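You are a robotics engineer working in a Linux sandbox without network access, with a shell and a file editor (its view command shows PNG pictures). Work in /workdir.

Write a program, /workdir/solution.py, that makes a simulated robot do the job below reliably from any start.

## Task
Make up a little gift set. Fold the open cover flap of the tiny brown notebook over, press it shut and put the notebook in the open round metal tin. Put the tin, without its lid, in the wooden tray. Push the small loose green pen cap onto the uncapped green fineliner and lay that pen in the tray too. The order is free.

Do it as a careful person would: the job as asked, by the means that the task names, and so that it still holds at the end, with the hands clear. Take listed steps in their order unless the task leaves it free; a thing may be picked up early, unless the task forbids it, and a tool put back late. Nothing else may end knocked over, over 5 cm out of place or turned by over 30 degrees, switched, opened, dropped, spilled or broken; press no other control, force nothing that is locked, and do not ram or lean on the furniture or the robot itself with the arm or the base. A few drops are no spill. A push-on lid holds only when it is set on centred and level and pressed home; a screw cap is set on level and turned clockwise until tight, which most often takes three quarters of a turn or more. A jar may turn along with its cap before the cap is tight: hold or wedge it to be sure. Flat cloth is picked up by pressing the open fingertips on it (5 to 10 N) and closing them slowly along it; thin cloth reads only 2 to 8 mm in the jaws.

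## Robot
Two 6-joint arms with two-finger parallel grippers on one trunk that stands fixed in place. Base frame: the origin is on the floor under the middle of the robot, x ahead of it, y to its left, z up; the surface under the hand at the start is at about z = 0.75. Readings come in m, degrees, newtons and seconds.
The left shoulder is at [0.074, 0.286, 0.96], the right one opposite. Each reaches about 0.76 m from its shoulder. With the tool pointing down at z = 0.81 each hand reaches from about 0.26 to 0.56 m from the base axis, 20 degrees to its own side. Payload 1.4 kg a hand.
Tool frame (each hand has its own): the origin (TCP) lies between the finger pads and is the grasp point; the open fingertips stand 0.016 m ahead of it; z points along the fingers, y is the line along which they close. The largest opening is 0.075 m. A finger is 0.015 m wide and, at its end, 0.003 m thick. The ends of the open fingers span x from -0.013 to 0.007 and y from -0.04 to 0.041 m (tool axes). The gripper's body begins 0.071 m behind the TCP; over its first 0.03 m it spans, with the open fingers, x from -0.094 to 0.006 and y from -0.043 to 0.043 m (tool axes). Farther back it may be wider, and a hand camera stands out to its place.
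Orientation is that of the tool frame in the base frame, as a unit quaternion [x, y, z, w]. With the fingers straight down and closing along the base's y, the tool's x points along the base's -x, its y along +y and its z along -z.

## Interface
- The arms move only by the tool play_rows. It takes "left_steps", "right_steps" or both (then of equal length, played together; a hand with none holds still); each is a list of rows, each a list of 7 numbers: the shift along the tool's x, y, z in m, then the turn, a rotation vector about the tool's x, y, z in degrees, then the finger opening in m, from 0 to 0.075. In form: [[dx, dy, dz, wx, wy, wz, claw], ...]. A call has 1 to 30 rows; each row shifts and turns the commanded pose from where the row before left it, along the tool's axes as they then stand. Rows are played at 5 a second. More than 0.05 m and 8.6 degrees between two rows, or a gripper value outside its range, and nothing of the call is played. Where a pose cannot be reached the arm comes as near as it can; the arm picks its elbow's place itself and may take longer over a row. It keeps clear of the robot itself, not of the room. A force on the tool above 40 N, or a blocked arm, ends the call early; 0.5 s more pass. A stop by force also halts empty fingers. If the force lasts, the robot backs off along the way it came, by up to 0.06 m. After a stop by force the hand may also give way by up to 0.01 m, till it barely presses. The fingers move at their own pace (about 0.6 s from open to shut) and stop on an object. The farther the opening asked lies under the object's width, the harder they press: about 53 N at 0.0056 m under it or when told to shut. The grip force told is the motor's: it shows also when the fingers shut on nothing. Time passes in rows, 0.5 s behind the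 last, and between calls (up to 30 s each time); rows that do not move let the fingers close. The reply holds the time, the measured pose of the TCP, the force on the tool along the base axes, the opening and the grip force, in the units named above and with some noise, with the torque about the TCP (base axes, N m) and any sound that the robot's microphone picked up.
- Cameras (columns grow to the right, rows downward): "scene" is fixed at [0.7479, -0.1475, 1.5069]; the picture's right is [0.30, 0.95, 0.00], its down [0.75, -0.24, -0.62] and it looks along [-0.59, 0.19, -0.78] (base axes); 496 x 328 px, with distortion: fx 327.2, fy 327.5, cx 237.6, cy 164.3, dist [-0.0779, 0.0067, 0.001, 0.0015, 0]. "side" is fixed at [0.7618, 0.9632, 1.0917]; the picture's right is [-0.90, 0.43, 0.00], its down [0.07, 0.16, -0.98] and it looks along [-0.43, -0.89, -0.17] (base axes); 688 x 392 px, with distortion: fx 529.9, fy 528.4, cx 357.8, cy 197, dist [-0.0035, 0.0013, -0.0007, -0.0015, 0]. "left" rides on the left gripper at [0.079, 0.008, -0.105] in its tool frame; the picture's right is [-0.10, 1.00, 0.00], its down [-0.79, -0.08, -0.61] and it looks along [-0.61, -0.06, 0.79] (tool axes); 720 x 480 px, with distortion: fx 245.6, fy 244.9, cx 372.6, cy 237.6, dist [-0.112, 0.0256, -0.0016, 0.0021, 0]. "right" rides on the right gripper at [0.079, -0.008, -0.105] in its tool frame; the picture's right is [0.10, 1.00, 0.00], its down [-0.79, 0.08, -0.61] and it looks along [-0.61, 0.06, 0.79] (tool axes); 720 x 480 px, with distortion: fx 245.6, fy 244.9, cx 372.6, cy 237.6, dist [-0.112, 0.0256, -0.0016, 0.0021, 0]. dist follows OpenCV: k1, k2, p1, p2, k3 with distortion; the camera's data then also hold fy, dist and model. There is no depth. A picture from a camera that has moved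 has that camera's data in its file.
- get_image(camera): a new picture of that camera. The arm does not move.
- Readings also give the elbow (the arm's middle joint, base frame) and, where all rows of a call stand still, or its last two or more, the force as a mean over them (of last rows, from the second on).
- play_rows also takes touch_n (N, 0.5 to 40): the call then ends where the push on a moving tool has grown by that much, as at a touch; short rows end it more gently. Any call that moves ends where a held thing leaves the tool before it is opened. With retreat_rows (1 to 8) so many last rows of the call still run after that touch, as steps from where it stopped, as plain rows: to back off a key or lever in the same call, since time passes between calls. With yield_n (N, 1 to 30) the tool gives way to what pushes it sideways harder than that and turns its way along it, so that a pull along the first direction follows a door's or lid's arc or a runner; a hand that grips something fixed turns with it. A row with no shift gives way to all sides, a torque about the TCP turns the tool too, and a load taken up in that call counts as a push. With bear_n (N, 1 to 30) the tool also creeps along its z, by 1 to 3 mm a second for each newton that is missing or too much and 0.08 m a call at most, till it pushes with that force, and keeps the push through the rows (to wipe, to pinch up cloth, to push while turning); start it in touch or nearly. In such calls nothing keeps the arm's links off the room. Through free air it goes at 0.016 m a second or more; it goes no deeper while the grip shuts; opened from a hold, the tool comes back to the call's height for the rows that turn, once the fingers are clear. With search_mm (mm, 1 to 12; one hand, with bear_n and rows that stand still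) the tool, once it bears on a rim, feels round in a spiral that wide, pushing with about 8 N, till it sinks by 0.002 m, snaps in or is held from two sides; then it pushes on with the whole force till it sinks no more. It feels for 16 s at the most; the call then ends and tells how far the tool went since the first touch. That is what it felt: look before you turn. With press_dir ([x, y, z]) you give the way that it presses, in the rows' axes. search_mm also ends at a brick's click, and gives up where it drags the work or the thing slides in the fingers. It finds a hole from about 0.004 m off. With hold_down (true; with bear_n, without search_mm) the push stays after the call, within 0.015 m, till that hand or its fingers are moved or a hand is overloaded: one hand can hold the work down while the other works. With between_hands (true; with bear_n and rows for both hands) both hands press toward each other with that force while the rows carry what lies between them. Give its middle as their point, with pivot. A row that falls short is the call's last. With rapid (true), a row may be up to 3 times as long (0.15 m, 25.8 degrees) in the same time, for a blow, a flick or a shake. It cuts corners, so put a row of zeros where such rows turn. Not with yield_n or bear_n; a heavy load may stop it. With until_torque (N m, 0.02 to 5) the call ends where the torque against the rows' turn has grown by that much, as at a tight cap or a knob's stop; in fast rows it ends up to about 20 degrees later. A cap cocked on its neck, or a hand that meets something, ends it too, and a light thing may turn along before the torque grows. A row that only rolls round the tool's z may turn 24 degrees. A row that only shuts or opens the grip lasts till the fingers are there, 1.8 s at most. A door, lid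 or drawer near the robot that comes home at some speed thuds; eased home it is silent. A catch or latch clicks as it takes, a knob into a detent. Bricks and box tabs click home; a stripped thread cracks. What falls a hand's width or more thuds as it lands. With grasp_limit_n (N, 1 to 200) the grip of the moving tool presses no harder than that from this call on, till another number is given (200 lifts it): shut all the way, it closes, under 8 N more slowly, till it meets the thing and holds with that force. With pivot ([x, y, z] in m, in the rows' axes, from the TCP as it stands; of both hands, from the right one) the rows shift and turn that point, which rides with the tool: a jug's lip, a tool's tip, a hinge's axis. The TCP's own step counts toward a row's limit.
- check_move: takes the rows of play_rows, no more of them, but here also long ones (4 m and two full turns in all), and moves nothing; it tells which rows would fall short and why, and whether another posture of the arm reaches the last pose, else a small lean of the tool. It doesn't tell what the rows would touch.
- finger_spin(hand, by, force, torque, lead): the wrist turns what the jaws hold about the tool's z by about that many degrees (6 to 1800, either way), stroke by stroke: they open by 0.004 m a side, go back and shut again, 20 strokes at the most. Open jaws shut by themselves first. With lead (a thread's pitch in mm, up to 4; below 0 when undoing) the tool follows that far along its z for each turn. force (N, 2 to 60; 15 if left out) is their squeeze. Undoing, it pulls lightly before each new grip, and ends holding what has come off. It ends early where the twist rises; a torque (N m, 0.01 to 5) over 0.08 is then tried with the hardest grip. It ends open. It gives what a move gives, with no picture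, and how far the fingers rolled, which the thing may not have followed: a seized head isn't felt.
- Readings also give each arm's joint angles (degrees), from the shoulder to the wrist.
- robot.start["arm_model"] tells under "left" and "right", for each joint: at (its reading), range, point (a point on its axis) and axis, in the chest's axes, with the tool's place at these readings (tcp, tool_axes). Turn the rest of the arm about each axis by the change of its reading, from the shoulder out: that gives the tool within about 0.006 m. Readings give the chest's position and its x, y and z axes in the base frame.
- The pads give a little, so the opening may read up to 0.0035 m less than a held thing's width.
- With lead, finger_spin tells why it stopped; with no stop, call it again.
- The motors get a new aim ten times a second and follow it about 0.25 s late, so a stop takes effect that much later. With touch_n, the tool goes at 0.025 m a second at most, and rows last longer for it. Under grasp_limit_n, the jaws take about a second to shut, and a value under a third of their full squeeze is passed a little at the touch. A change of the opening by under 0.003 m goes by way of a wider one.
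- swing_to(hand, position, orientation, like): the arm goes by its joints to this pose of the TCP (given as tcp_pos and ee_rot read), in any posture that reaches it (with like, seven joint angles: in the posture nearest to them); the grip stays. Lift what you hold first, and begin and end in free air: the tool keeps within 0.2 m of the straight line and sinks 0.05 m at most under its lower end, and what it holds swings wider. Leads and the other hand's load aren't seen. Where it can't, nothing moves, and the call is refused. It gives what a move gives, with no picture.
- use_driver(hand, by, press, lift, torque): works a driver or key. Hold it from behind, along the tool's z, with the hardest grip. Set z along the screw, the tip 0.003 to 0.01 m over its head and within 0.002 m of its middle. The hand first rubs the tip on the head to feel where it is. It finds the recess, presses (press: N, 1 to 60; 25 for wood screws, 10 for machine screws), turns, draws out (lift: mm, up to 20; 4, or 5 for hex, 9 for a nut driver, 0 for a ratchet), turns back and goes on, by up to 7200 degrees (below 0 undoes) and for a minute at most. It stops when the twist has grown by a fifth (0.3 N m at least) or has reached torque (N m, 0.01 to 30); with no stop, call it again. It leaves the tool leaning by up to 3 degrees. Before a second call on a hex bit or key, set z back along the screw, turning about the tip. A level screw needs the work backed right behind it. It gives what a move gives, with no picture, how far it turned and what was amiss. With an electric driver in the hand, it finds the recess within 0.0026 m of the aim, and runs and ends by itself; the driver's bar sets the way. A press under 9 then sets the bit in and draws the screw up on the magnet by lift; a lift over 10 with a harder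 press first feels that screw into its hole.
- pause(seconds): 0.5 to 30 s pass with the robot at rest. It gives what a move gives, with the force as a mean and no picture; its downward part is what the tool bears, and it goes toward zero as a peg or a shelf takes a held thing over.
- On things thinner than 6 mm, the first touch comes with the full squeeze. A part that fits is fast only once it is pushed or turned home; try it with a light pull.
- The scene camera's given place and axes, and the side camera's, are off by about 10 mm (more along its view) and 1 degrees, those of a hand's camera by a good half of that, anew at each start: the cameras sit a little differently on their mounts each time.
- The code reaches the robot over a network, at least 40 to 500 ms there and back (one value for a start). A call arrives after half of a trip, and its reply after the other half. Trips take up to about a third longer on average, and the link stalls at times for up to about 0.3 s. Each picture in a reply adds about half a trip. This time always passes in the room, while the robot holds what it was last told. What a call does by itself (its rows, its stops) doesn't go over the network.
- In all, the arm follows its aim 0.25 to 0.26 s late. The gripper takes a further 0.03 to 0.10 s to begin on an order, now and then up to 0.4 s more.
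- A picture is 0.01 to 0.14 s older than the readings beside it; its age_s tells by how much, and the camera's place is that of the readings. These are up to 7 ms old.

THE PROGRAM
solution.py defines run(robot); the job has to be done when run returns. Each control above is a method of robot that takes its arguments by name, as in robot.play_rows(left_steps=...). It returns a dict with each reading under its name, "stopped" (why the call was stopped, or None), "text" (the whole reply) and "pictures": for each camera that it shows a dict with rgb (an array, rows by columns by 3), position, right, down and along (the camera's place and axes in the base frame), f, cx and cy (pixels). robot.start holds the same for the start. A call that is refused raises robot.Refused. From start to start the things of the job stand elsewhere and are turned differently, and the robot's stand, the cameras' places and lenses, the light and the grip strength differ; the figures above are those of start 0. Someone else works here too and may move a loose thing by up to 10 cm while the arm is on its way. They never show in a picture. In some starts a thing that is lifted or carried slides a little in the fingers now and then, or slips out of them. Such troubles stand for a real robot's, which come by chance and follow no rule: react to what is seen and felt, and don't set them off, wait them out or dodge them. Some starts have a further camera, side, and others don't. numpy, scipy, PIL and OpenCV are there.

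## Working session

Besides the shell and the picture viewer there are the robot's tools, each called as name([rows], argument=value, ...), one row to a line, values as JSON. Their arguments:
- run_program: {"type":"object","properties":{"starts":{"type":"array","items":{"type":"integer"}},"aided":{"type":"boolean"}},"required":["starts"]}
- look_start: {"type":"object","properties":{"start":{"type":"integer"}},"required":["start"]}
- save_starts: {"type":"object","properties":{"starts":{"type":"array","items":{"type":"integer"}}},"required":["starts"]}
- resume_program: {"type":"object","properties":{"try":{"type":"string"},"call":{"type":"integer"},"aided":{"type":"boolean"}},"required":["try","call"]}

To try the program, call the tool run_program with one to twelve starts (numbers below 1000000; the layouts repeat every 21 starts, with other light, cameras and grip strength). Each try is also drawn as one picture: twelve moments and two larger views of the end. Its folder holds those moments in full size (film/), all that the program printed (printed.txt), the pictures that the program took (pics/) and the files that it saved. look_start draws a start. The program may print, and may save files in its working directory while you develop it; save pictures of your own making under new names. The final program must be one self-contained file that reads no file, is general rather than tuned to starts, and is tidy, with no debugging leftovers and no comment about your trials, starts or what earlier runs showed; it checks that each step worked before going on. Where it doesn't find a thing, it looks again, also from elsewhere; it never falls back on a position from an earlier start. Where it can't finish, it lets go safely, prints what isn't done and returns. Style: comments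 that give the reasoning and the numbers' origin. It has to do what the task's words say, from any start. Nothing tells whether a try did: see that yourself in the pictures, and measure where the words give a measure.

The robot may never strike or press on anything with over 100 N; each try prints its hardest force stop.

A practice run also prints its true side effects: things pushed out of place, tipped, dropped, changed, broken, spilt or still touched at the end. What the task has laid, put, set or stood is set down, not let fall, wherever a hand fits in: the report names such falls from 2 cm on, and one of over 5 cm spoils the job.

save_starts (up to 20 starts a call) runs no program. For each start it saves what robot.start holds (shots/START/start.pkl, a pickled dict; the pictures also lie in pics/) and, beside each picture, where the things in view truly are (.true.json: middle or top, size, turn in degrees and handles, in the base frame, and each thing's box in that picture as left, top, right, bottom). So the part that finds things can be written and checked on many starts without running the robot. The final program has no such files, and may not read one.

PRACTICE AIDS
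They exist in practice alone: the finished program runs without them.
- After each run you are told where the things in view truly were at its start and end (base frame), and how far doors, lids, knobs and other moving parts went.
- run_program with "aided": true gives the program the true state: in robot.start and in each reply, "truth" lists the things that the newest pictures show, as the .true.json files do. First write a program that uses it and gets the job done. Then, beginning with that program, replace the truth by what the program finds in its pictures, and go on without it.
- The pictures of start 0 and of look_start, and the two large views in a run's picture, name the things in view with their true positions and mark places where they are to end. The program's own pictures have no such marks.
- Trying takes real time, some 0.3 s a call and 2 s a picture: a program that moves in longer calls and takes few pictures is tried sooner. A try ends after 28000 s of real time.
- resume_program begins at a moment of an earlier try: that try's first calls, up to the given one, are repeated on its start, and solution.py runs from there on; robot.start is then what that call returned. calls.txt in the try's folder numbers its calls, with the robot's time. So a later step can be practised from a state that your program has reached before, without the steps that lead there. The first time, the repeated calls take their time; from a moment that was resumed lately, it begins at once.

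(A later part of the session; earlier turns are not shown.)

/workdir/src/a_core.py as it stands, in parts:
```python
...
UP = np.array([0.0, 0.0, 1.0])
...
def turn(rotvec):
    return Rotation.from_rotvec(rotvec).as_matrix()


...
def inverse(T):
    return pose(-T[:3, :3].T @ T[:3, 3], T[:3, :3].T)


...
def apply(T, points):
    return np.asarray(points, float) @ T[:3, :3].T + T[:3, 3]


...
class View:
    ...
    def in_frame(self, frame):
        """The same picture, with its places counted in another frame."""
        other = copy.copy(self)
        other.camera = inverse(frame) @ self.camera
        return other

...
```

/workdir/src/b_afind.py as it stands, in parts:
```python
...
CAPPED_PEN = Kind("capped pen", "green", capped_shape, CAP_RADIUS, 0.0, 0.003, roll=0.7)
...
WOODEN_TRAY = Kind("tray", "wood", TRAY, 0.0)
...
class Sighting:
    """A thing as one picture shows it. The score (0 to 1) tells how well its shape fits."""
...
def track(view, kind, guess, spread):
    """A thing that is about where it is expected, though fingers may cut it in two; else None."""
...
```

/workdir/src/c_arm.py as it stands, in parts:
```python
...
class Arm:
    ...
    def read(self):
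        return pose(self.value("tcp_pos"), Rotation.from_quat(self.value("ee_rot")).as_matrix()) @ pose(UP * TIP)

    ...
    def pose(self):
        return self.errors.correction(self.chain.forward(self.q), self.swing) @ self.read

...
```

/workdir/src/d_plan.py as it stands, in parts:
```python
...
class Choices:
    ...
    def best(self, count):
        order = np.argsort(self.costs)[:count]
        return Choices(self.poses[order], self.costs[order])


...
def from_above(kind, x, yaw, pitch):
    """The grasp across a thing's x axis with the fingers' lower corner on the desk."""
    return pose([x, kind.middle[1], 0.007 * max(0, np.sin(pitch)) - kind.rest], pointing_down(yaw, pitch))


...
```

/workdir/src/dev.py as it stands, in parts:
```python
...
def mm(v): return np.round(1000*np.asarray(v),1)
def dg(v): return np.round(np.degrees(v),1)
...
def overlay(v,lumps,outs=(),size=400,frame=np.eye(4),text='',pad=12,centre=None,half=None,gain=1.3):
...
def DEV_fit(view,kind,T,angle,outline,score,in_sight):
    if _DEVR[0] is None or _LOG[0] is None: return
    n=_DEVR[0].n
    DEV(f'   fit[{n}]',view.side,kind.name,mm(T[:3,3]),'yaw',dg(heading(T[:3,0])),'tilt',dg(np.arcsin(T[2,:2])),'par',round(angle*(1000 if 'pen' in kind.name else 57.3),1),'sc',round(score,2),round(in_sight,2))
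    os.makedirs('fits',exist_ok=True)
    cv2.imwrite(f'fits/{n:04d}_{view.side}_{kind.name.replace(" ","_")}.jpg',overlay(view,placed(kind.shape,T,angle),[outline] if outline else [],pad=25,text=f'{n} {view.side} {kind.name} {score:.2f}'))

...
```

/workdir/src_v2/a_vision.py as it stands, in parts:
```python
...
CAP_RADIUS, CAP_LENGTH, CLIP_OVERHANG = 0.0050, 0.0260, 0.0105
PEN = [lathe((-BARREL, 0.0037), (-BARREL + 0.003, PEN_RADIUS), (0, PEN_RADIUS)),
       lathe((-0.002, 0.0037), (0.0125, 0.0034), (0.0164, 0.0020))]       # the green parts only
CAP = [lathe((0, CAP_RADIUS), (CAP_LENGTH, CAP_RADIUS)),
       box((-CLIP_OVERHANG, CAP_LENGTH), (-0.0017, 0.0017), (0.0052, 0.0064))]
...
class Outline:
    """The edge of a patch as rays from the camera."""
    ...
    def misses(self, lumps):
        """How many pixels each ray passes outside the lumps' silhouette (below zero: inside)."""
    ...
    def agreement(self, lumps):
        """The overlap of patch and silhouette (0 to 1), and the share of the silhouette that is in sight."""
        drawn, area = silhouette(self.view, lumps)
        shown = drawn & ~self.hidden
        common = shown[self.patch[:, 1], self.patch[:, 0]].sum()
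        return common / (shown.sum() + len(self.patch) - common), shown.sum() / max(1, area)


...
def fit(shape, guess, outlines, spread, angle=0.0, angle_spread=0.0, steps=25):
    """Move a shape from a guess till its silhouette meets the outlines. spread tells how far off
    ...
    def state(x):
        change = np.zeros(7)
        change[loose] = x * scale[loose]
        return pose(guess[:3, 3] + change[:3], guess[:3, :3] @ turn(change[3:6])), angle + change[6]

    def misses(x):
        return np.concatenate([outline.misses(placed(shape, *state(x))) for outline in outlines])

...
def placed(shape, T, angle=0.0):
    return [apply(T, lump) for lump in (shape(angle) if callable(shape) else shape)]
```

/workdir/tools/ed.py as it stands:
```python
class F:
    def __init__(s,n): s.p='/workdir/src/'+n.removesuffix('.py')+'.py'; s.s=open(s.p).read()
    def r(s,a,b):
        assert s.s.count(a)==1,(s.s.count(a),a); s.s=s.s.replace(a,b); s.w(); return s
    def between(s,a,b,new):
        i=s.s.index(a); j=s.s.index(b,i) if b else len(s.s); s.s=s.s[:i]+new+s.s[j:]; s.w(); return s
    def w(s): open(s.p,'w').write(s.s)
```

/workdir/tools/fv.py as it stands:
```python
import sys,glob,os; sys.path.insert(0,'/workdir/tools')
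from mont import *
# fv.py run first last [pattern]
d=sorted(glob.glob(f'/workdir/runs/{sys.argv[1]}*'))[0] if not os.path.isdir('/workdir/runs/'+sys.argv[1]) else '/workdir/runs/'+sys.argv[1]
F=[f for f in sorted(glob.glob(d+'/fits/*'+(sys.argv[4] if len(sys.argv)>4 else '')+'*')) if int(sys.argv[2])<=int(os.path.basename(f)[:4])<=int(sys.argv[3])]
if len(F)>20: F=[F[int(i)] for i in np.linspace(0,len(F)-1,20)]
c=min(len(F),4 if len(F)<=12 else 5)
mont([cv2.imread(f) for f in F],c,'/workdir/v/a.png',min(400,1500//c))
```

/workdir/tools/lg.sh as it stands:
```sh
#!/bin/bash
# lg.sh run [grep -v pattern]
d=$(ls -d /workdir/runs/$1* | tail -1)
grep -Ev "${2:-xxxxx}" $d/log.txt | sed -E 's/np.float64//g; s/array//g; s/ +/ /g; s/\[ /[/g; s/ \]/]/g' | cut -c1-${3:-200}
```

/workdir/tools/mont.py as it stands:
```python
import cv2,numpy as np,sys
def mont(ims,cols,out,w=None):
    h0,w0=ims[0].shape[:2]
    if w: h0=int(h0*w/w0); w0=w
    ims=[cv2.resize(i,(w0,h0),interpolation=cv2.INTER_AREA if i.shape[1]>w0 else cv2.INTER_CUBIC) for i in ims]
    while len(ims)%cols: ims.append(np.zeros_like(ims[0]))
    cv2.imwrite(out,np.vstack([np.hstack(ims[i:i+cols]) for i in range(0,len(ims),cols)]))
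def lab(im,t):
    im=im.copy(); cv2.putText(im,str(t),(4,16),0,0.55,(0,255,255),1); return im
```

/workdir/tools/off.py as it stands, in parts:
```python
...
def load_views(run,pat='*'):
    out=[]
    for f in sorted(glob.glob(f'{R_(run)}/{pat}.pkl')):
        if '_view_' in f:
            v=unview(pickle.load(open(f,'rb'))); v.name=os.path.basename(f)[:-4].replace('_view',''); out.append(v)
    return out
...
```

View /workdir/runs/026_start2/film.png

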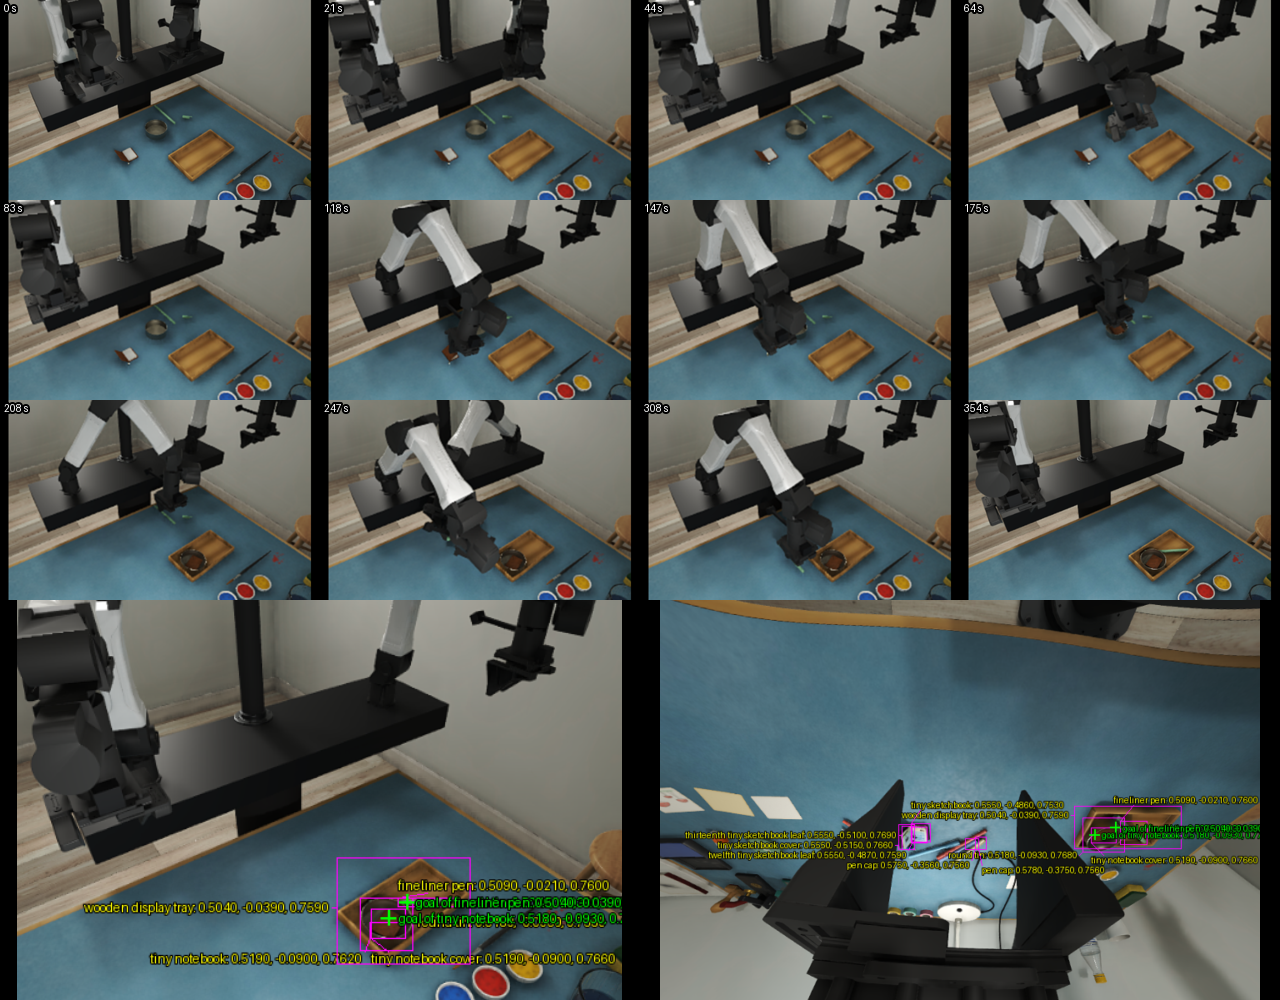

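```bash
cd /workdir && tools/lg.sh 026_start5 'lower|nudge|slide|push| way |  fit' 150 | awk '/CHECKPOINT tin/{f=1} f' | head -120
```

```text
CHECKPOINT tin call 135 t 208.2
 spot[137] tray [553.1 -37.4 756.6] yaw 78.7 sc 0.96 0.66 moved [-0.2 -0.3 -2.4]
 spot[139] pen [321.2 73.8 754.1] yaw 178.3 sc 0.92 1.00 moved [1.2 0.4 -0.5]
 spot[142] cap [391.7 132.6 755.2] yaw -136.4 sc 0.92 1.00 moved [1.4 0.4 -0.5]
station cost 0.09 [365. -200. 798.] -150.0
take pen right cost 0.0 at [-40. 0. -4.6] pitch -0.0
 spot[145] pen [319.1 74.3 754.6] yaw 178.3 sc 0.92 1.00 moved [-2. 0.5 0.]
 spot[147] pen [320.2 74.2 754.6] yaw 178.3 sc 0.95 1.00 moved [1.1 -0.1 -0.]
[155 240.5] gripped right p [309.8 75.4 752.8] err [0.4 0.8 2.8] [0.3 0. -0.] lag [2.8 4.4 11.4] F [3. 4. 3.7] w 8.3 57.2
 TRUE pen [319 80 794] y-90.0 t90 f0.789
 slid [1.1 -0.1 0.8] [0. 1.2 0.2] 0.93
 TRUE pen [415 -166 798] y-58.0 t91 f0.79
 slid [0. 0.2 -0.3] [-0. -0.2 -0.] 0.91
take cap left cost 0.24 at [17. 0. -5.] pitch -0.0
 spot[161] cap [390.7 132. 756.4] yaw -136.5 sc 0.92 1.00 moved [-0.9 -0.6 0.7]
 spot[163] cap [390.5 132.3 756.9] yaw -136.1 sc 0.92 0.99 moved [-0.2 0.3 1.2]
[171 260.8] gripped left p [383.4 126.5 752.9] err [-0.4 0.5 2.9] [0.2 0.1 0.1] lag [-1.5 2.6 10.] F [-1.8 0.9 6.8] w 9.5 57.4
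 TRUE cap [388 143 799] y-44.0 t90 f0.791
[177] measured [43.1 1.9 -0.5] [-2. 1.1] F -0.9 3.6 lead [-2. -0. -5.] [1. -1. -3.]
[181] measured [36.6 0.8 -0.8] [-0.1 0.7] F 1.0 2.2 lead [-4. -3. -7.] [1. -1. -3.]
CHECKPOINT lined call 181 t 270.2
 call 207 play_rows t 293.7 {'heard': 'snap'}
[208] eased [-1.2 -1.1 -1.2] [-0.5 0.9] F 0.1 -2.0 lead [-4. -1. -1.] [3. -0. -1.]
[209] eased [-0.1 -1. -1.4] [-0.9 0.8] F 0.1 1.5 lead [-1. -0. 0.] [0. -0. -0.]
 TRUE pen [421 -164 798] y-56.0 t93 f0.788 cap [373 -193 796] y-57.0 t93 f0.788
put capped pen cost 1.5 [354. -180. 755.] 180.0 roll 0.0
 TRUE pen [408 -172 799] y-88.0 t90 f0.794 cap [352 -173 799] y-88.0 t90 f0.792
 slid [3.4 1.1 -1.1] [67.7 0.7 -1.2] 0.93
[230 325.9] down right p [396.7 -180.8 752.3] err [-0.8 -0.8 1.7] [-0. 0.2 -0.] lag [-1.3 -1.6 7.8] F [-3.3 -2. 3.4] w 8.3 57.0
 TRUE pen [412 -171 756] y-88.0 t91 f0.75 cap [356 -172 756] y-88.0 t90 f0.748
 spot[235] capped pen [399.5 -177.3 753.2] yaw 179.9 sc 0.92 1.00 moved [0.3 3.4 -2.5]
 TRUE pen [412 -168 755] y-88.0 t90 f0.748 cap [356 -169 755] y-88.0 t90 f0.747
CHECKPOINT cap call 235 t 330.6
 spot[237] tray [553.1 -37.2 756.4] yaw 78.7 sc 0.96 0.66 moved [0.1 0.2 -2.6]
 spot[239] capped pen [398.3 -177.2 752.5] yaw 179.9 sc 0.92 1.00 moved [-1.2 0.7 -3.2]
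 inside capped pen 170.4
take capped pen right cost 1.44 at [-42. 0. -1.5] pitch 30.0
 spot[241] capped pen [398.5 -178.1 754.7] yaw 179.7 sc 0.84 0.99 moved [0.2 -0.2 -1.]
 spot[243] capped pen [399.2 -178.3 755.5] yaw 179.5 sc 0.80 0.98 moved [0.7 -0.4 -0.2]
[251 348.5] gripped right p [396.6 -178.6 755.3] err [1.4 -0.3 1.8] [-0.2 -0.5 0.] lag [5.7 -1.2 8.1] F [-1.7 -0.5 5.3] w 7.9 57.1
 TRUE pen [411 -169 798] y-89.0 t90 f0.792 cap [355 -169 798] y-89.0 t90 f0.79
 slid [2.8 1. 2.8] [62.2 3.3 -38.9] 0.86
put capped pen cost 0.0 [525.7 -50. 759.] -133.3 roll 0.0
 TRUE pen [568 -4 805] y-44.0 t93 f0.795 cap [530 -45 802] y-46.0 t93 f0.793
 slid [-7.3 -0.4 -2.7] [8.8 1.7 -6.2] 0.92
 spot[255] tray NOT SEEN
TROUBLE the tray is not where it was
CHECKPOINT trouble255 call 255 t 353.3
put capped pen cost 1.05 [460. -46. 755.] -90.0 roll 0.0
 TRUE pen [464 7 795] y-1.0 t94 f0.784 cap [465 -49 791] y-3.0 t94 f0.782
 slid [3.3 -0. -2.6] [0.7 -0.7 -0.5] 0.9
[267 364.5] down right p [461.2 -1.7 756.2] err [1.5 0.3 6.1] [0.1 -0.4 -0.1] lag [8.3 2.5 15.1] F [-1.7 -1.7 3.8] w 7.8 56.9
 TRUE pen [467 14 759] y0.0 t93 f0.748 cap [467 -42 756] y-1.0 t92 f0.747
 spot[272] tray [552.2 -41.5 757.6] yaw 78.5 sc 0.99 0.37 moved [-0.9 -4.3 -1.4]
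 spot[274] capped pen [461.9 -0.1 756.7] yaw -90.9 sc 0.88 1.00 moved [0.4 -0.4 1.]
 spot[276] tray [553. -38.2 756.8] yaw 78.6 sc 0.99 0.41 moved [0.8 3.3 -2.2]
 spot[278] capped pen [461.4 -0.7 756.6] yaw -90.8 sc 0.90 1.00 moved [-0. -0.6 0.9]
 inside capped pen 67.0
take capped pen right cost 1.64 at [-42. 0. -1.5] pitch 30.0
 spot[280] capped pen [462.1 -5.9 757.7] yaw -90.7 sc 0.89 1.00 moved [1.1 -5.2 2.]
 spot[282] capped pen [462.3 -6.6 757.5] yaw -91.0 sc 0.90 0.99 moved [0.7 -0.7 1.8]
[291 390.4] gripped right p [459.4 -10. 753.2] err [-2.3 0.6 -0.3] [0.3 0.7 -0.2] lag [2.8 0.9 10.8] F [0.6 -0.3 3.8] w 7.9 57.3
 TRUE pen [464 14 797] y1.0 t89 f0.79 cap [464 -42 797] y1.0 t89 f0.789
 slid [-3.8 0.4 0.9] [29.8 1.5 -18.] 0.88
put capped pen cost 0.38 [525.5 -51. 759.] -133.4 roll 0.0
 TRUE pen [566 1 803] y-42.0 t92 f0.794 cap [529 -40 801] y-43.0 t92 f0.793
 slid [0.4 0.6 0.7] [65.8 -0.2 -40.3] 0.9
 spot[295] tray NOT SEEN
TROUBLE the tray is not where it was
CHECKPOINT trouble295 call 295 t 395.0
put capped pen cost 0.98 [460. -46. 755.] -90.0 roll 0.0
 TRUE pen [463 15 796] y1.0 t90 f0.789 cap [464 -41 795] y1.0 t91 f0.787
 slid [-1.7 0.4 0.2] [26.4 0.9 -16.5] 0.89
[308 407.1] down right p [459.9 -8.4 754.6] err [0. 0.3 3.3] [0.1 0.1 -0.1] lag [2.3 0.8 11.6] F [-3.3 -1.7 3.2] w 7.8 56.5
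 TRUE pen [466 16 757] y0.0 t92 f0.748 cap [466 -40 755] y0.0 t91 f0.747
 spot[313] tray [552.3 -41.4 757.3] yaw 78.5 sc 0.99 0.37 moved [-0.7 -3.2 -1.7]
 spot[315] capped pen [456.7 0. 756.6] yaw -90.7 sc 0.93 1.00 moved [-3.4 -0.2 0.9]
 spot[317] tray [552.8 -37.7 756.7] yaw 78.6 sc 0.99 0.42 moved [0.6 3.6 -2.3]
 spot[319] capped pen [457.8 0.6 756.9] yaw -91.3 sc 0.90 1.00 moved [0.4 0.6 1.2]
 inside capped pen 69.9
take capped pen right cost 1.44 at [-42. 0. -1.5] pitch 30.0
 spot[321] capped pen [458.4 -4. 757.6] yaw -91.2 sc 0.92 1.00 moved [0.9 -4.6 1.9]
 spot[323] capped pen [458.3 -6.3 758.7] yaw -91.0 sc 0.91 1.00 moved [0.3 -2.4 3.]
[332 433.3] gripped right p [455.3 -9.8 753.5] err [-2.5 0.5 0.] [0.2 0.8 0.1] lag [1.4 -1.2 10.6] F [-5.2 -3.7 3.6] w 8.1 57.2
 TRUE pen [459 15 797] y1.0 t90 f0.79 cap [459 -41 797] y1.0 t90 f0.79
 slid [-0.5 0.4 0.] [44.1 -0.3 -24.8] 0.76
put capped pen cost 0.0 [525.4 -50.6 759.] -133.4 roll 0.0
 TRUE pen [569 6 800] y-41.0 t89 f0.793 cap [531 -36 801] y-40.0 t89 f0.793
 slid [-2.2 0.6 1.5] [67.4 1.2 -38.8] 0.87
 spot[336] tray NOT SEEN
TROUBLE the tray is not where it was
CHECKPOINT trouble336 call 336 t 437.8
put capped pen cost 0.99 [460. -46. 755.] -90.0 roll 0.0
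 TRUE pen [466 17 797] y2.0 t89 f0.789 cap [467 -39 797] y3.0 t89 f0.789
 slid [-4.9 -0.3 -0.] [-14.8 3.3 9.] 0.91
[350 450.8] down right p [460.9 -9.8 755.6] err [1.1 0.7 6.3] [0.2 -0.4 -0.] lag [9. 1.9 15.3] F [0.2 0.3 4.9] w 8.1 57.0
 TRUE pen [467 16 759] y-2.0 t93 f0.748 cap [468 -40 755] y-4.0 t92 f0.747
 spot[355] tray [552.3 -41.2 757.4] yaw 78.4 sc 0.99 0.37 moved [-0.5 -3.4 -1.6]
 spot[357] capped pen [459.1 1.3 756.9] yaw -92.4 sc 0.89 1.00 moved [-2. 0.6 1.2]
 spot[359] tray [552.8 -37.9 756.6] yaw 78.6 sc 0.99 0.43 moved [0.4 3.3 -2.4]
 spot[361] capped pen [458.8 0.1 756.7] yaw -92.4 sc 0.91 1.00 moved [0.1 -1.2 1.]
 inside capped pen 67.6
take capped pen right cost 1.44 at [-42. 0. -1.5] pitch 30.0
 spot[363] capped pen [459.6 -4.6 757.4] yaw -92.5 sc 0.92 1.00 moved [1.2 -4.7 1.7]
 spot[365] capped pen [459.6 -8.2 758.2] yaw -91.9 sc 0.91 1.00 moved [0.5 -3.6 2.5]
[376 478.6] gripped right p [456.7 -11.3 753.2] err [-2.3 0.8 -0.3] [0.3 0.7 0.] lag [3.9 3. 12.9] F [-2.7 -1.7 4.5] w 8.1 56.5
 TRUE pen [461 14 796] y0.0 t90 f0.789 cap [459 -42 796] y0.0 t90 f0.789
 slid [-0.4 0.4 -0.1] [49. -0.2 -27.6] 0.74
put capped pen cost 0.0 [525.3 -50.7 759.] -133.4 roll 0.0
 TRUE pen [571 7 801] y-41.0 t90 f0.794 cap [534 -35 801] y-40.0 t90 f0.793
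 slid [-2.3 0.6 1.6] [67.2 1.2 -38.8] 0.87
 spot[380] tray NOT SEEN
TROUBLE the tray is not where it was
CHECKPOINT trouble380 call 380 t 483.1
put capped pen cost 1.01 [460. -46. 755.] -90.0 roll 0.0
 TRUE pen [466 19 795] y2.0 t90 f0.788 cap [467 -37 795] y2.0 t90 f0.788
 slid [-5.4 0. 0.3] [9. 3.5 -5.9] 0.91
[395 497.1] down right p [460.1 -10.5 755.4] err [0.3 0.3 5.9] [-0.1 -0.1 -0.2] lag [4.8 -2.2 15.4] F [-6.4 -3.6 6.8] w 8.1 57.5
 TRUE pen [466 15 758] y-2.0 t93 f0.748 cap [466 -40 755] y-4.0 t92 f0.747
 spot[400] tray [552.4 -41.3 757.2] yaw 78.5 sc 0.99 0.38 moved [-0.4 -3.5 -1.8]
```

```bash
cd /workdir && tools/lg.sh 026_start5 'lower|nudge|slide|push| way ' 150 | awk '/CHECKPOINT trouble380/{f=1} f' | tail -62 | head -50; grep "fit\[255\]\|fit\[295\]" runs/026_start5/log.txt; python tools/fv.py 026_start5 239 257
```

```text
put capped pen cost 0.93 [460. -46. 755.] -90.0 roll 0.0
 TRUE pen [465 11 793] y1.0 t94 f0.783 cap [466 -45 789] y0.0 t94 f0.78
 fit[437] right capped pen [28.6 -0.3 -23.8] yaw -0.0 tilt [-25. -3.] par 5.6 sc 0.93 0.94
 slid [1.1 -0. -2.6] [3. 0.9 -1.5] 0.93
[445 546.6] down right p [460.7 -10.5 756.1] err [1. -0.4 10.6] [0. 0. -0.3] lag [5.5 0.6 15.1] F [2.5 1.1 5.9] w 8.1 56.7
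 TRUE pen [466 15 761] y1.0 t95 f0.749 cap [466 -41 756] y0.0 t94 f0.748
 fit[450] right tray [550.9 -41.5 748.6] yaw 78.0 tilt [0. 0.] par 0.0 sc 0.99 0.38
 spot[450] tray [550.9 -41.5 757.6] yaw 78.0 sc 0.99 0.38 moved [-2.3 -3.3 -1.4]
 fit[452] right pen [455.8 -56.1 759.7] yaw -91.1 tilt [0. 0.] par 0.0 sc 0.81 1.0
 fit[452] right capped pen [455.8 -45.7 756.5] yaw -92.0 tilt [0.6 -39.4] par -0.5 sc 0.89 1.0
 spot[452] capped pen [457.8 0.3 756.5] yaw -92.0 sc 0.89 1.00 moved [-3.2 0.7 0.8]
 fit[454] right tray [551.3 -38. 747.5] yaw 78.1 tilt [0. 0.] par 0.0 sc 0.99 0.43
 spot[454] tray [551.3 -38. 756.5] yaw 78.1 sc 0.99 0.43 moved [0.5 3.5 -2.5]
 fit[456] right capped pen [455.9 -45.8 756.1] yaw -91.7 tilt [-0.1 -39.4] par -1.0 sc 0.9 1.0
 spot[456] capped pen [457.8 0.2 756.7] yaw -91.7 sc 0.90 1.00 moved [0.4 -0.1 1.]
 inside capped pen 68.8
take capped pen right cost 1.72 at [-42. 0. -2.6] pitch 20.0
 fit[458] right capped pen [456.6 -49. 757.1] yaw -91.9 tilt [0.1 -56.2] par -2.7 sc 0.89 1.0
 spot[458] capped pen [458.7 -3. 757.4] yaw -91.9 sc 0.89 1.00 moved [1.4 -3.2 1.7]
 fit[460] right capped pen [457.2 -51.9 757.7] yaw -91.2 tilt [-0.2 -33.1] par -5.6 sc 0.87 1.0
 spot[460] capped pen [458.5 -6. 758.5] yaw -91.2 sc 0.87 1.00 moved [0.4 -3. 2.8]
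[470 573.4] gripped right p [454.9 -9.5 751.9] err [-3.1 0.5 -0.5] [-0.2 0.6 -0.1] lag [2.6 0. 13.4] F [-3.6 -3.4 5.1] w 7.9 56.8
 TRUE pen [461 15 795] y0.0 t90 f0.789 cap [460 -41 796] y0.0 t90 f0.788
 fit[472] right capped pen [31.5 0.9 -18.3] yaw 0.7 tilt [-21.7 46.9] par -0.3 sc 0.91 0.94
 slid [-6.9 -0.2 0.2] [-48.5 1.3 19.2] 0.91
put capped pen cost 0.8 [511.1 -66.9 759.] -109.9 roll 0.0
 TRUE pen [534 -6 799] y-18.0 t92 f0.791 cap [516 -59 797] y-19.0 t92 f0.789
 fit[474] right capped pen [31.3 -0.1 -18.8] yaw 0.1 tilt [-22. -62.7] par 0.5 sc 0.93 0.93
 slid [0.1 0.2 0.2] [68. 0.8 -27.9] 0.93
 fit[474] right tray [550.6 -42.9 748.9] yaw 78.1 tilt [0. 0.] par 0.0 sc 0.99 0.25
 spot[474] tray [550.6 -42.9 757.9] yaw 78.1 sc 0.99 0.25 moved [-0.7 -4.9 -1.1]
 spot[474] tin [550.9 -94. 765.7] yaw 0.0 sc 0.86 0.92 moved [-2.9 0.3 -1.8]
[487 588.0] down right p [524.3 -38.4 757.2] err [1.8 -0.6 3.9] [-0.1 -0.2 -0.3] lag [5.2 1.4 13.1] F [2.9 1.9 4.8] w 7.9 56.9
 TRUE pen [535 -10 762] y-19.0 t92 f0.754 cap [516 -63 760] y-19.0 t91 f0.752
 fit[492] right tray [556.6 -39.5 748.9] yaw 78.3 tilt [0. 0.] par 0.0 sc 0.98 0.37
 spot[492] tray [556.6 -39.5 757.9] yaw 78.3 sc 0.98 0.37 moved [6. 3.4 -1.1]
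 fit[494] right capped pen [511.8 -72.5 759.3] yaw -110.2 tilt [0. 4.6] par -0.7 sc 0.92 0.8
 spot[494] capped pen [527.7 -29.3 760.] yaw -110.2 sc 0.92 0.80 moved [-0.3 -0.2 0.3]
 inside capped pen -2.7
 TRUE pen [536 -11 760] y-18.0 t90 f0.753 cap [518 -64 760] y-18.0 t90 f0.752 tray [564 -24 759] y80.0 t0 f0.75
CHECKPOINT pen call 494 t 594.4
 fit[494] right open notebook [527.3 -92.1 791.2] yaw -126.9 tilt [0. 0.] par 2081.5 sc 0.19 0.87
 fit[494] right shut notebook [558.7 -91.6 759.9] yaw -89.5 tilt [0. 0.] par 8.0 sc 0.85 0.98
 spot[494] shut notebook [558.7 -91.6 763.3] yaw -89.5 sc 0.85 0.98 moved [0.5 -2.5 1.9]
 spot[494] tin [556.9 -95.5 765.6] yaw 0.0 sc 0.84 1.00 moved [5.9 -1.4 -1.9]
 fit[494] right shut notebook [558.7 -91.6 759.9] yaw -89.7 tilt [0. 0.] par 8.1 sc 0.85 0.98
 spot[494] shut notebook [558.7 -91.6 763.3] yaw -89.7 sc 0.85 0.98 moved [-0. -0. 1.9]
 inside shut notebook -0.6
 fit[496] right tray [555.5 -42.9 748.4] yaw 78.4 tilt [0. 0.] par 0.0 sc 0.98 0.31
 spot[496] tray [555.5 -42.9 757.4] yaw 78.4 sc 0.98 0.31 moved [-1.2 -3.4 -1.6]
   fit[255] right capped pen [ 29.7  -0.3 -27.2] yaw -0.1 tilt [-35.7  -8.7] par 12.2 sc 0.92 0.96
   fit[255] right tray [551.5 -37.1 747. ] yaw 78.7 tilt [0. 0.] par 0.0 sc 0.91 0.18
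   fit[295] right capped pen [ 31.7  -0.2 -22.5] yaw -0.1 tilt [-31.5 -56.3] par -1.8 sc 0.9 0.96
   fit[295] right tray [552.4 -38.2 747. ] yaw 78.6 tilt [0. 0.] par 0.0 sc 0.95 0.2
```

View /workdir/v/a.png

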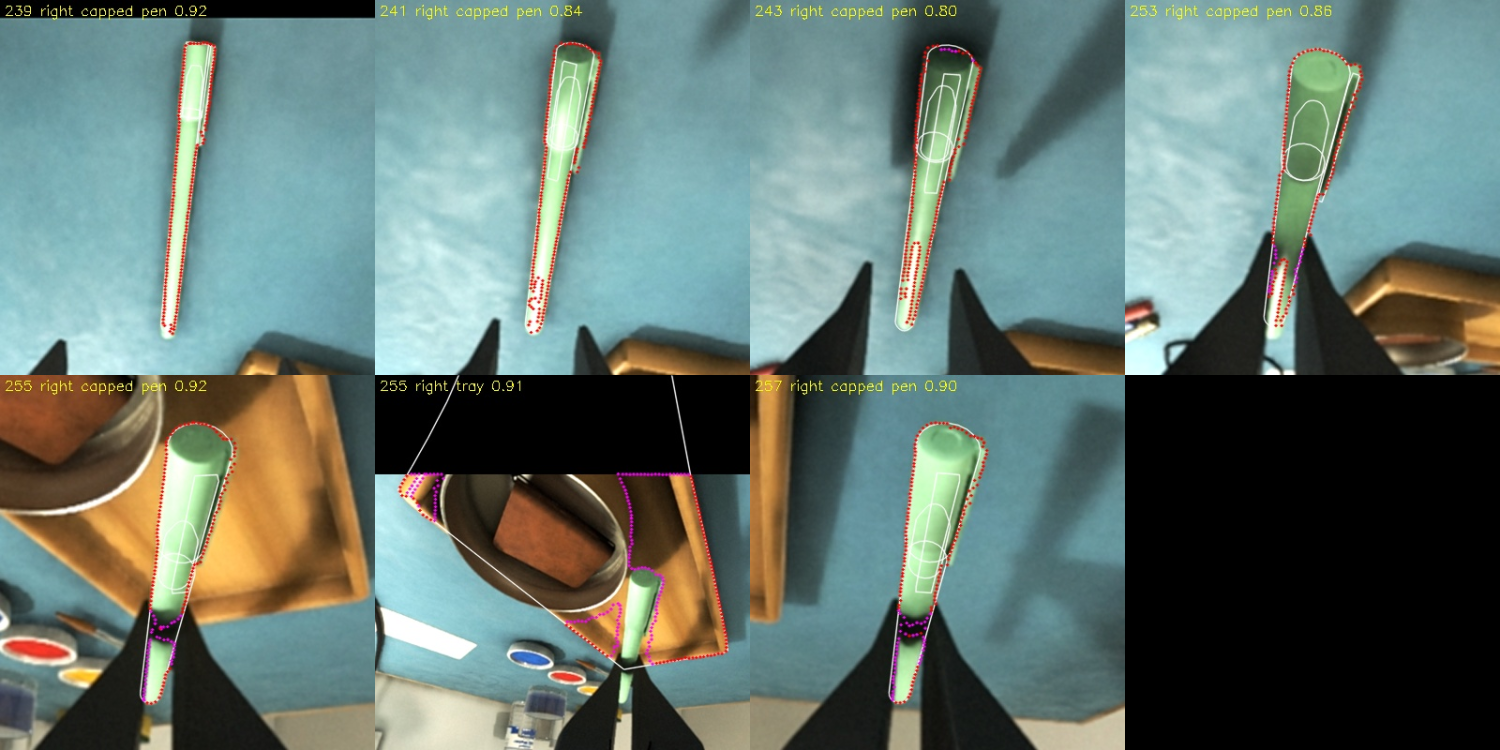

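```bash
cd /workdir && sed -n 80,180p src/a_vision.py
```

```text
        view.colours = Colours(cv2.GaussianBlur(view.values, (0, 0), 0.9))
    return view.values, view.colours


def blobs(view, colour, smallest=25):
    """The pixels (column, row) of each connected patch of a colour."""
    mask = (getattr(balanced(view)[1], colour) & ~view.covered).astype(np.uint8)
    mask = cv2.morphologyEx(mask, cv2.MORPH_OPEN, np.ones((3, 3)))
    mask = cv2.morphologyEx(mask, cv2.MORPH_CLOSE, np.ones((5, 5) if colour == "notebook" else (3, 3)))
    labels, stats = cv2.connectedComponentsWithStats(mask)[1:3]
    return [np.argwhere(labels[top:top + height, left:left + width] == label)[:, ::-1] + [left, top]
            for label, (left, top, width, height, area) in enumerate(stats) if label and area >= smallest]


class Outline:
    """The edge of a patch as rays from the camera."""

    def __init__(self, view, patch, colour):
        values, colours = balanced(view)
        self.view, self.patch = view, patch
        # The black grippers may hide part of any thing; the tray is also hidden by what lies in it.
        self.hidden = view.covered | (~(colours.mat | colours.wood) if colour == "wood" else colours.dark)
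        corner = patch.min(axis=0) - 8
        mask = np.zeros((np.ptp(patch, axis=0) + 17)[::-1], np.uint8)
        mask[patch[:, 1] - corner[1], patch[:, 0] - corner[0]] = 1
        edge = np.vstack(cv2.findContours(mask, cv2.RETR_EXTERNAL, cv2.CHAIN_APPROX_NONE)[0])[:, 0]
        edge = edge[::1 + len(edge) // 240]
        slope = np.gradient(cv2.GaussianBlur(mask.astype(np.float32), (0, 0), 1.5))
        outward = -unit(np.stack([slope[k][edge[:, 1], edge[:, 0]] for k in (1, 0)], axis=1))
        # The true edge lies where the colour is half-way between those inside and outside.
        steps = np.linspace(-2, 3, 11)
        profile = sample(values, (edge + corner)[:, None] + steps[:, None] * outward[:, None])
        change = profile[:, :1] - profile[:, -1:]
        share = np.sum((profile - profile[:, -1:]) * change, axis=2) / (np.sum(change ** 2, axis=2) + 1e-6)
        self.pixels = edge + corner + outward * (steps[0] - 0.25 + 0.5 * np.clip(share, 0, 1).sum(axis=1))[:, None]
        # Where the picture's border or something in front ends the patch, the thing may go on behind it.
        self.free = sample((~self.hidden).astype(np.float32), self.pixels + 3.5 * outward) > 0.5
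        self.origin, self.rays = view.camera[:3, 3], view.rays(self.pixels)
        middle = unit(self.rays.mean(axis=0))
        across = unit(np.cross(middle, view.camera[:3, 0]))
        self.axes = np.array([across, np.cross(middle, across), middle])

    def misses(self, lumps):
        """How many pixels each ray passes outside the lumps' silhouette (below zero: inside)."""
        outside = np.full(len(self.rays), np.inf)
        for lump in lumps:
            points = lump - self.origin
            local = points @ self.axes.T
            flat = local[:, :2] / np.maximum(local[:, 2:], 1e-3)
            hull = points[cv2.convexHull(flat.astype(np.float32), returnPoints=False)[:, 0]]
            normals = unit(np.cross(np.roll(hull, -1, axis=0), hull))
            outside = np.minimum(outside, (self.rays @ normals.T).max(axis=1))
        return self.view.matrix[0, 0] * np.where(self.free, outside, np.maximum(outside, 0))

    def agreement(self, lumps):
        """The overlap of patch and silhouette (0 to 1), and the share of the silhouette that is in sight."""
        drawn, area = silhouette(self.view, lumps)
        shown = drawn & ~self.hidden
        common = shown[self.patch[:, 1], self.patch[:, 0]].sum()
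        return common / (shown.sum() + len(self.patch) - common), shown.sum() / max(1, area)


def silhouette(view, lumps):
    """The pixels that the lumps cover, and their number with those beyond the picture's border."""
    drawn = np.zeros(np.add(view.rgb.shape[:2], 400), np.uint8)
    for lump in lumps:
        corners = cv2.convexHull((16 * (view.pixels(lump) + 200)).astype(np.int32))
        cv2.fillConvexPoly(drawn, corners, 1, shift=4)
    return drawn[200:-200, 200:-200] > 0, drawn.sum()


def fit(shape, guess, outlines, spread, angle=0.0, angle_spread=0.0, steps=25):
    """Move a shape from a guess till its silhouette meets the outlines. spread tells how far off
    the guess may be: three shifts along the frame's axes, three turns about the thing's own.
    A shape that is a function has an angle, too. Returns the pose, the angle and the mean miss."""
    scale = np.r_[spread, angle_spread]
    loose = scale > 0

    def state(x):
        change = np.zeros(7)
        change[loose] = x * scale[loose]
        return pose(guess[:3, 3] + change[:3], guess[:3, :3] @ turn(change[3:6])), angle + change[6]

    def misses(x):
        return np.concatenate([outline.misses(placed(shape, *state(x))) for outline in outlines])

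    def residuals(x):
        pixels = misses(x)
        # Misses of more than a pixel count ever less: a shadow or a neighbour may have bitten in.
        return np.r_[np.sign(pixels) * np.sqrt(np.log1p(pixels ** 2) + 0.1 * np.abs(pixels) ** 1.5), x]

    best = least_squares(residuals, np.zeros(loose.sum()), max_nfev=steps, ftol=1e-3, diff_step=1e-4).x
    return (*state(best), np.minimum(np.abs(misses(best)), 4).mean())


def placed(shape, T, angle=0.0):
    return [apply(T, lump) for lump in (shape(angle) if callable(shape) else shape)]
```

```bash
cd /workdir && cat > /tmp/p.py <<'EOF'
exec(open('/workdir/tools/ed.py').read())
f=F('a_vision.py')
f.between('''

def capped_shape''','''# The notebook's frame''','''
''')
f.between('''        # The black grippers may hide''','''        corner = patch.min''','''        # The black grippers may hide part of any thing, and glare part of the glossy pen; the tray is also
        # hidden by what lies in it.
        self.hidden = view.covered | {"wood": ~(colours.mat | colours.wood),
                                      "green": colours.dark | (view.rgb[..., 1] > 235) & ~colours.green & ~colours.mat
                                      }.get(colour, colours.dark)
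''')
f=F('b_afind.py')
f.r('''"green", capped_shape, CAP_RADIUS, 0.0, 0.003, roll=0.7)''','''"green", PEN + CAP, CAP_RADIUS, roll=0.7)''')
f.r('''        outline, tries = Outline(view, patch, kind.colour), []
        for yaw in yaws:
            R = turn(UP * yaw)
            guess = pose([*(centre - (R @ kind.middle)[:2]), height], R)
            tries.append(fit(kind.shape, guess, [outline], [0.02, 0.02, doubt / 3, kind.roll, 0, 0.3],
                             kind.angle, kind.leeway))
        T, angle, _ = min(tries, key=lambda one: one[2])
        score, in_sight = outline.agreement(placed(kind.shape, T, angle))
        if score > 0.75 and in_sight > 0.6 and abs(T[2, 3] - height) < 0.004 + 2 * doubt:
            found.append(Sighting(kind, view, T, score, in_sight, angle, outline))
''','''        guesses = [pose([*centre, height], turn(UP * yaw)) @ pose(-kind.middle * [1, 1, 0]) for yaw in yaws]
        seen = best_fit(view, kind, patch, guesses, [0.02, 0.02, doubt / 3, kind.roll, 0, 0.3])
        if seen.score > 0.75 and seen.in_sight > 0.6 and abs(seen.pose[2, 3] - height) < 0.004 + 2 * doubt:
            found.append(seen)
''')
f.between('''    outline = Outline(view, np.vstack(patches)''','''

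def page_beside''','''    seen = best_fit(view, kind, np.vstack(patches), [guess], spread)
    DEV_fit(view, kind, seen.pose, seen.angle, seen.outline, seen.score, seen.in_sight)
    return seen if seen.score > 0.7 else None
''')
f.r('''def sightings(view, kind, support''','''def best_fit(view, kind, patch, guesses, spread):
    """The best fit to a patch from any of these guesses. A clip may lie on top or to either side."""
    outline = Outline(view, patch, kind.colour)
    rolls = [pose(R=turn([angle, 0, 0])) for angle in ((-1.3, 0, 1.3) if kind.roll else (0,))]
    T, angle, _ = min((fit(kind.shape, guess @ roll, outline, spread, kind.angle, kind.leeway)
                       for guess in guesses for roll in rolls), key=lambda one: one[2])
    return Sighting(kind, view, T, *outline.agreement(placed(kind.shape, T, angle)), angle, outline)


def sightings(view, kind, support''')
f=F('a_vision.py')
f.r("def fit(shape, guess, outlines, spread, angle=0.0, angle_spread=0.0, steps=25):","def fit(shape, guess, outline, spread, angle, angle_spread):")
f.r("meets the outlines.","meets the outline.")
f.r("Returns the pose, the angle and the mean miss.","Returns the pose, the angle and the misfit.")
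f.r('''    def misses(x):
        return np.concatenate([outline.misses(placed(shape, *state(x))) for outline in outlines])

''','')
f.r("pixels = misses(x)","pixels = outline.misses(placed(shape, *state(x)))")
f.r('''max_nfev=steps, ftol=1e-3, diff_step=1e-4).x
    return (*state(best), np.minimum(np.abs(misses(best)), 4).mean())''','''max_nfev=25, ftol=1e-3, diff_step=1e-4)
    return (*state(best.x), best.cost)''')
f=F('f_job.py')
f.r("(0.25 if kind is WOODEN_TRAY","(0.12 if kind is WOODEN_TRAY")
EOF
python /tmp/p.py; grep -n " fit(" src/[a-g]_*.py; cat > /tmp/t.py <<'EOF'
exec(open('/workdir/tools/off.py').read())
V={int(v.name.split('_')[0]):v for v in load_views('026_start5')}
ims=[]
for n,p in [(253,30),(255,30),(257,30),(293,30),(295,30),(297,30),(334,30),(336,30),(338,30),(472,20),(474,20),(222,0)]:
    if n not in V: print(n,sorted(V)); continue
    v=V[n]; G=from_above(CAPPED_PEN,-0.042,np.pi,np.radians(p)); t=time.time()
    w=v.in_frame(v.tool); s=track(w,CAPPED_PEN,inverse(G),[0.004,0.001,0.001,0.7,0.03,0.02])
    if not s: print(n,'none'); continue
    D=G@s.pose; print(n,mm(apply(D,[-0.042,0,0])-[-0.042,0,0]),'tilt',dg(D[1:3,0]),'roll',dg(np.arctan2(D[2,1],D[2,2])),round(s.score,2),round(time.time()-t,2))
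    ims.append(overlay(w,placed(CAPPED_PEN.shape,s.pose),[s.outline],pad=25,text=n))
mont(ims,4,'/workdir/v/a.png',370)
EOF
python /tmp/t.py
```

```text
src/a_vision.py:148:def fit(shape, guess, outline, spread, angle, angle_spread):
253 [ 1.3  0.1 -1.2] tilt [-0.3  1.3] roll 87.0 0.86 0.16
255 [ 2.4 -0.  -0.3] tilt [0.  1.7] roll 73.1 0.93 0.09
257 [ 1.4 -0.1 -0.8] tilt [0.1 1.5] roll 95.1 0.91 0.08
293 [-4.7  0.   1.3] tilt [0.2 1.8] roll 35.2 0.88 0.06
295 [-4.9  0.1  1. ] tilt [0.1 1.6] roll 77.7 0.9 0.1
297 [-5.7  0.1  0.7] tilt [0.2 1.6] roll 102.4 0.91 0.08
334 [-6.2  0.2  1.1] tilt [-0.2  1.3] roll 78.2 0.87 0.1
336 [-6.7  0.2  0.7] tilt [-0.2  1.1] roll 77.7 0.87 0.1
338 [-3.2  0.2  3.1] tilt [-0.2  2.4] roll 10.7 0.92 0.06
472 [-6.3  0.1  2.7] tilt [-0.1  1.8] roll 73.9 0.89 0.1
474 [-6.2  0.2  2.4] tilt [-0.1  1.6] roll 90.9 0.93 0.1
222 [3, 5, 7, 9, 11, 13, 15, 17, 19, 21, 24, 26, 28, 30, 32, 34, 36, 38, 40, 42, 45, 47, 62, 64, 66, 68, 70, 81, 83, 95, 99, 101, 103, 105, 107, 115, 117, 129, 133, 135, 137, 139, 142, 145, 147, 157, 159, 161, 163, 173, 176, 177, 180, 181, 210, 216, 231, 235, 237, 239, 241, 243, 253, 255, 257, 268, 272, 274, 276, 278, 280, 282, 293, 295, 297, 309, 313, 315, 317, 319, 321, 323, 334, 336, 338, 351, 355, 357, 359, 361, 363, 365, 378, 380, 382, 396, 400, 402, 404, 406, 408, 410, 421, 423, 434, 437, 446, 450, 452, 454, 456, 458, 460, 472, 474, 488, 492, 494, 496, 498, 500, 502, 504]
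```

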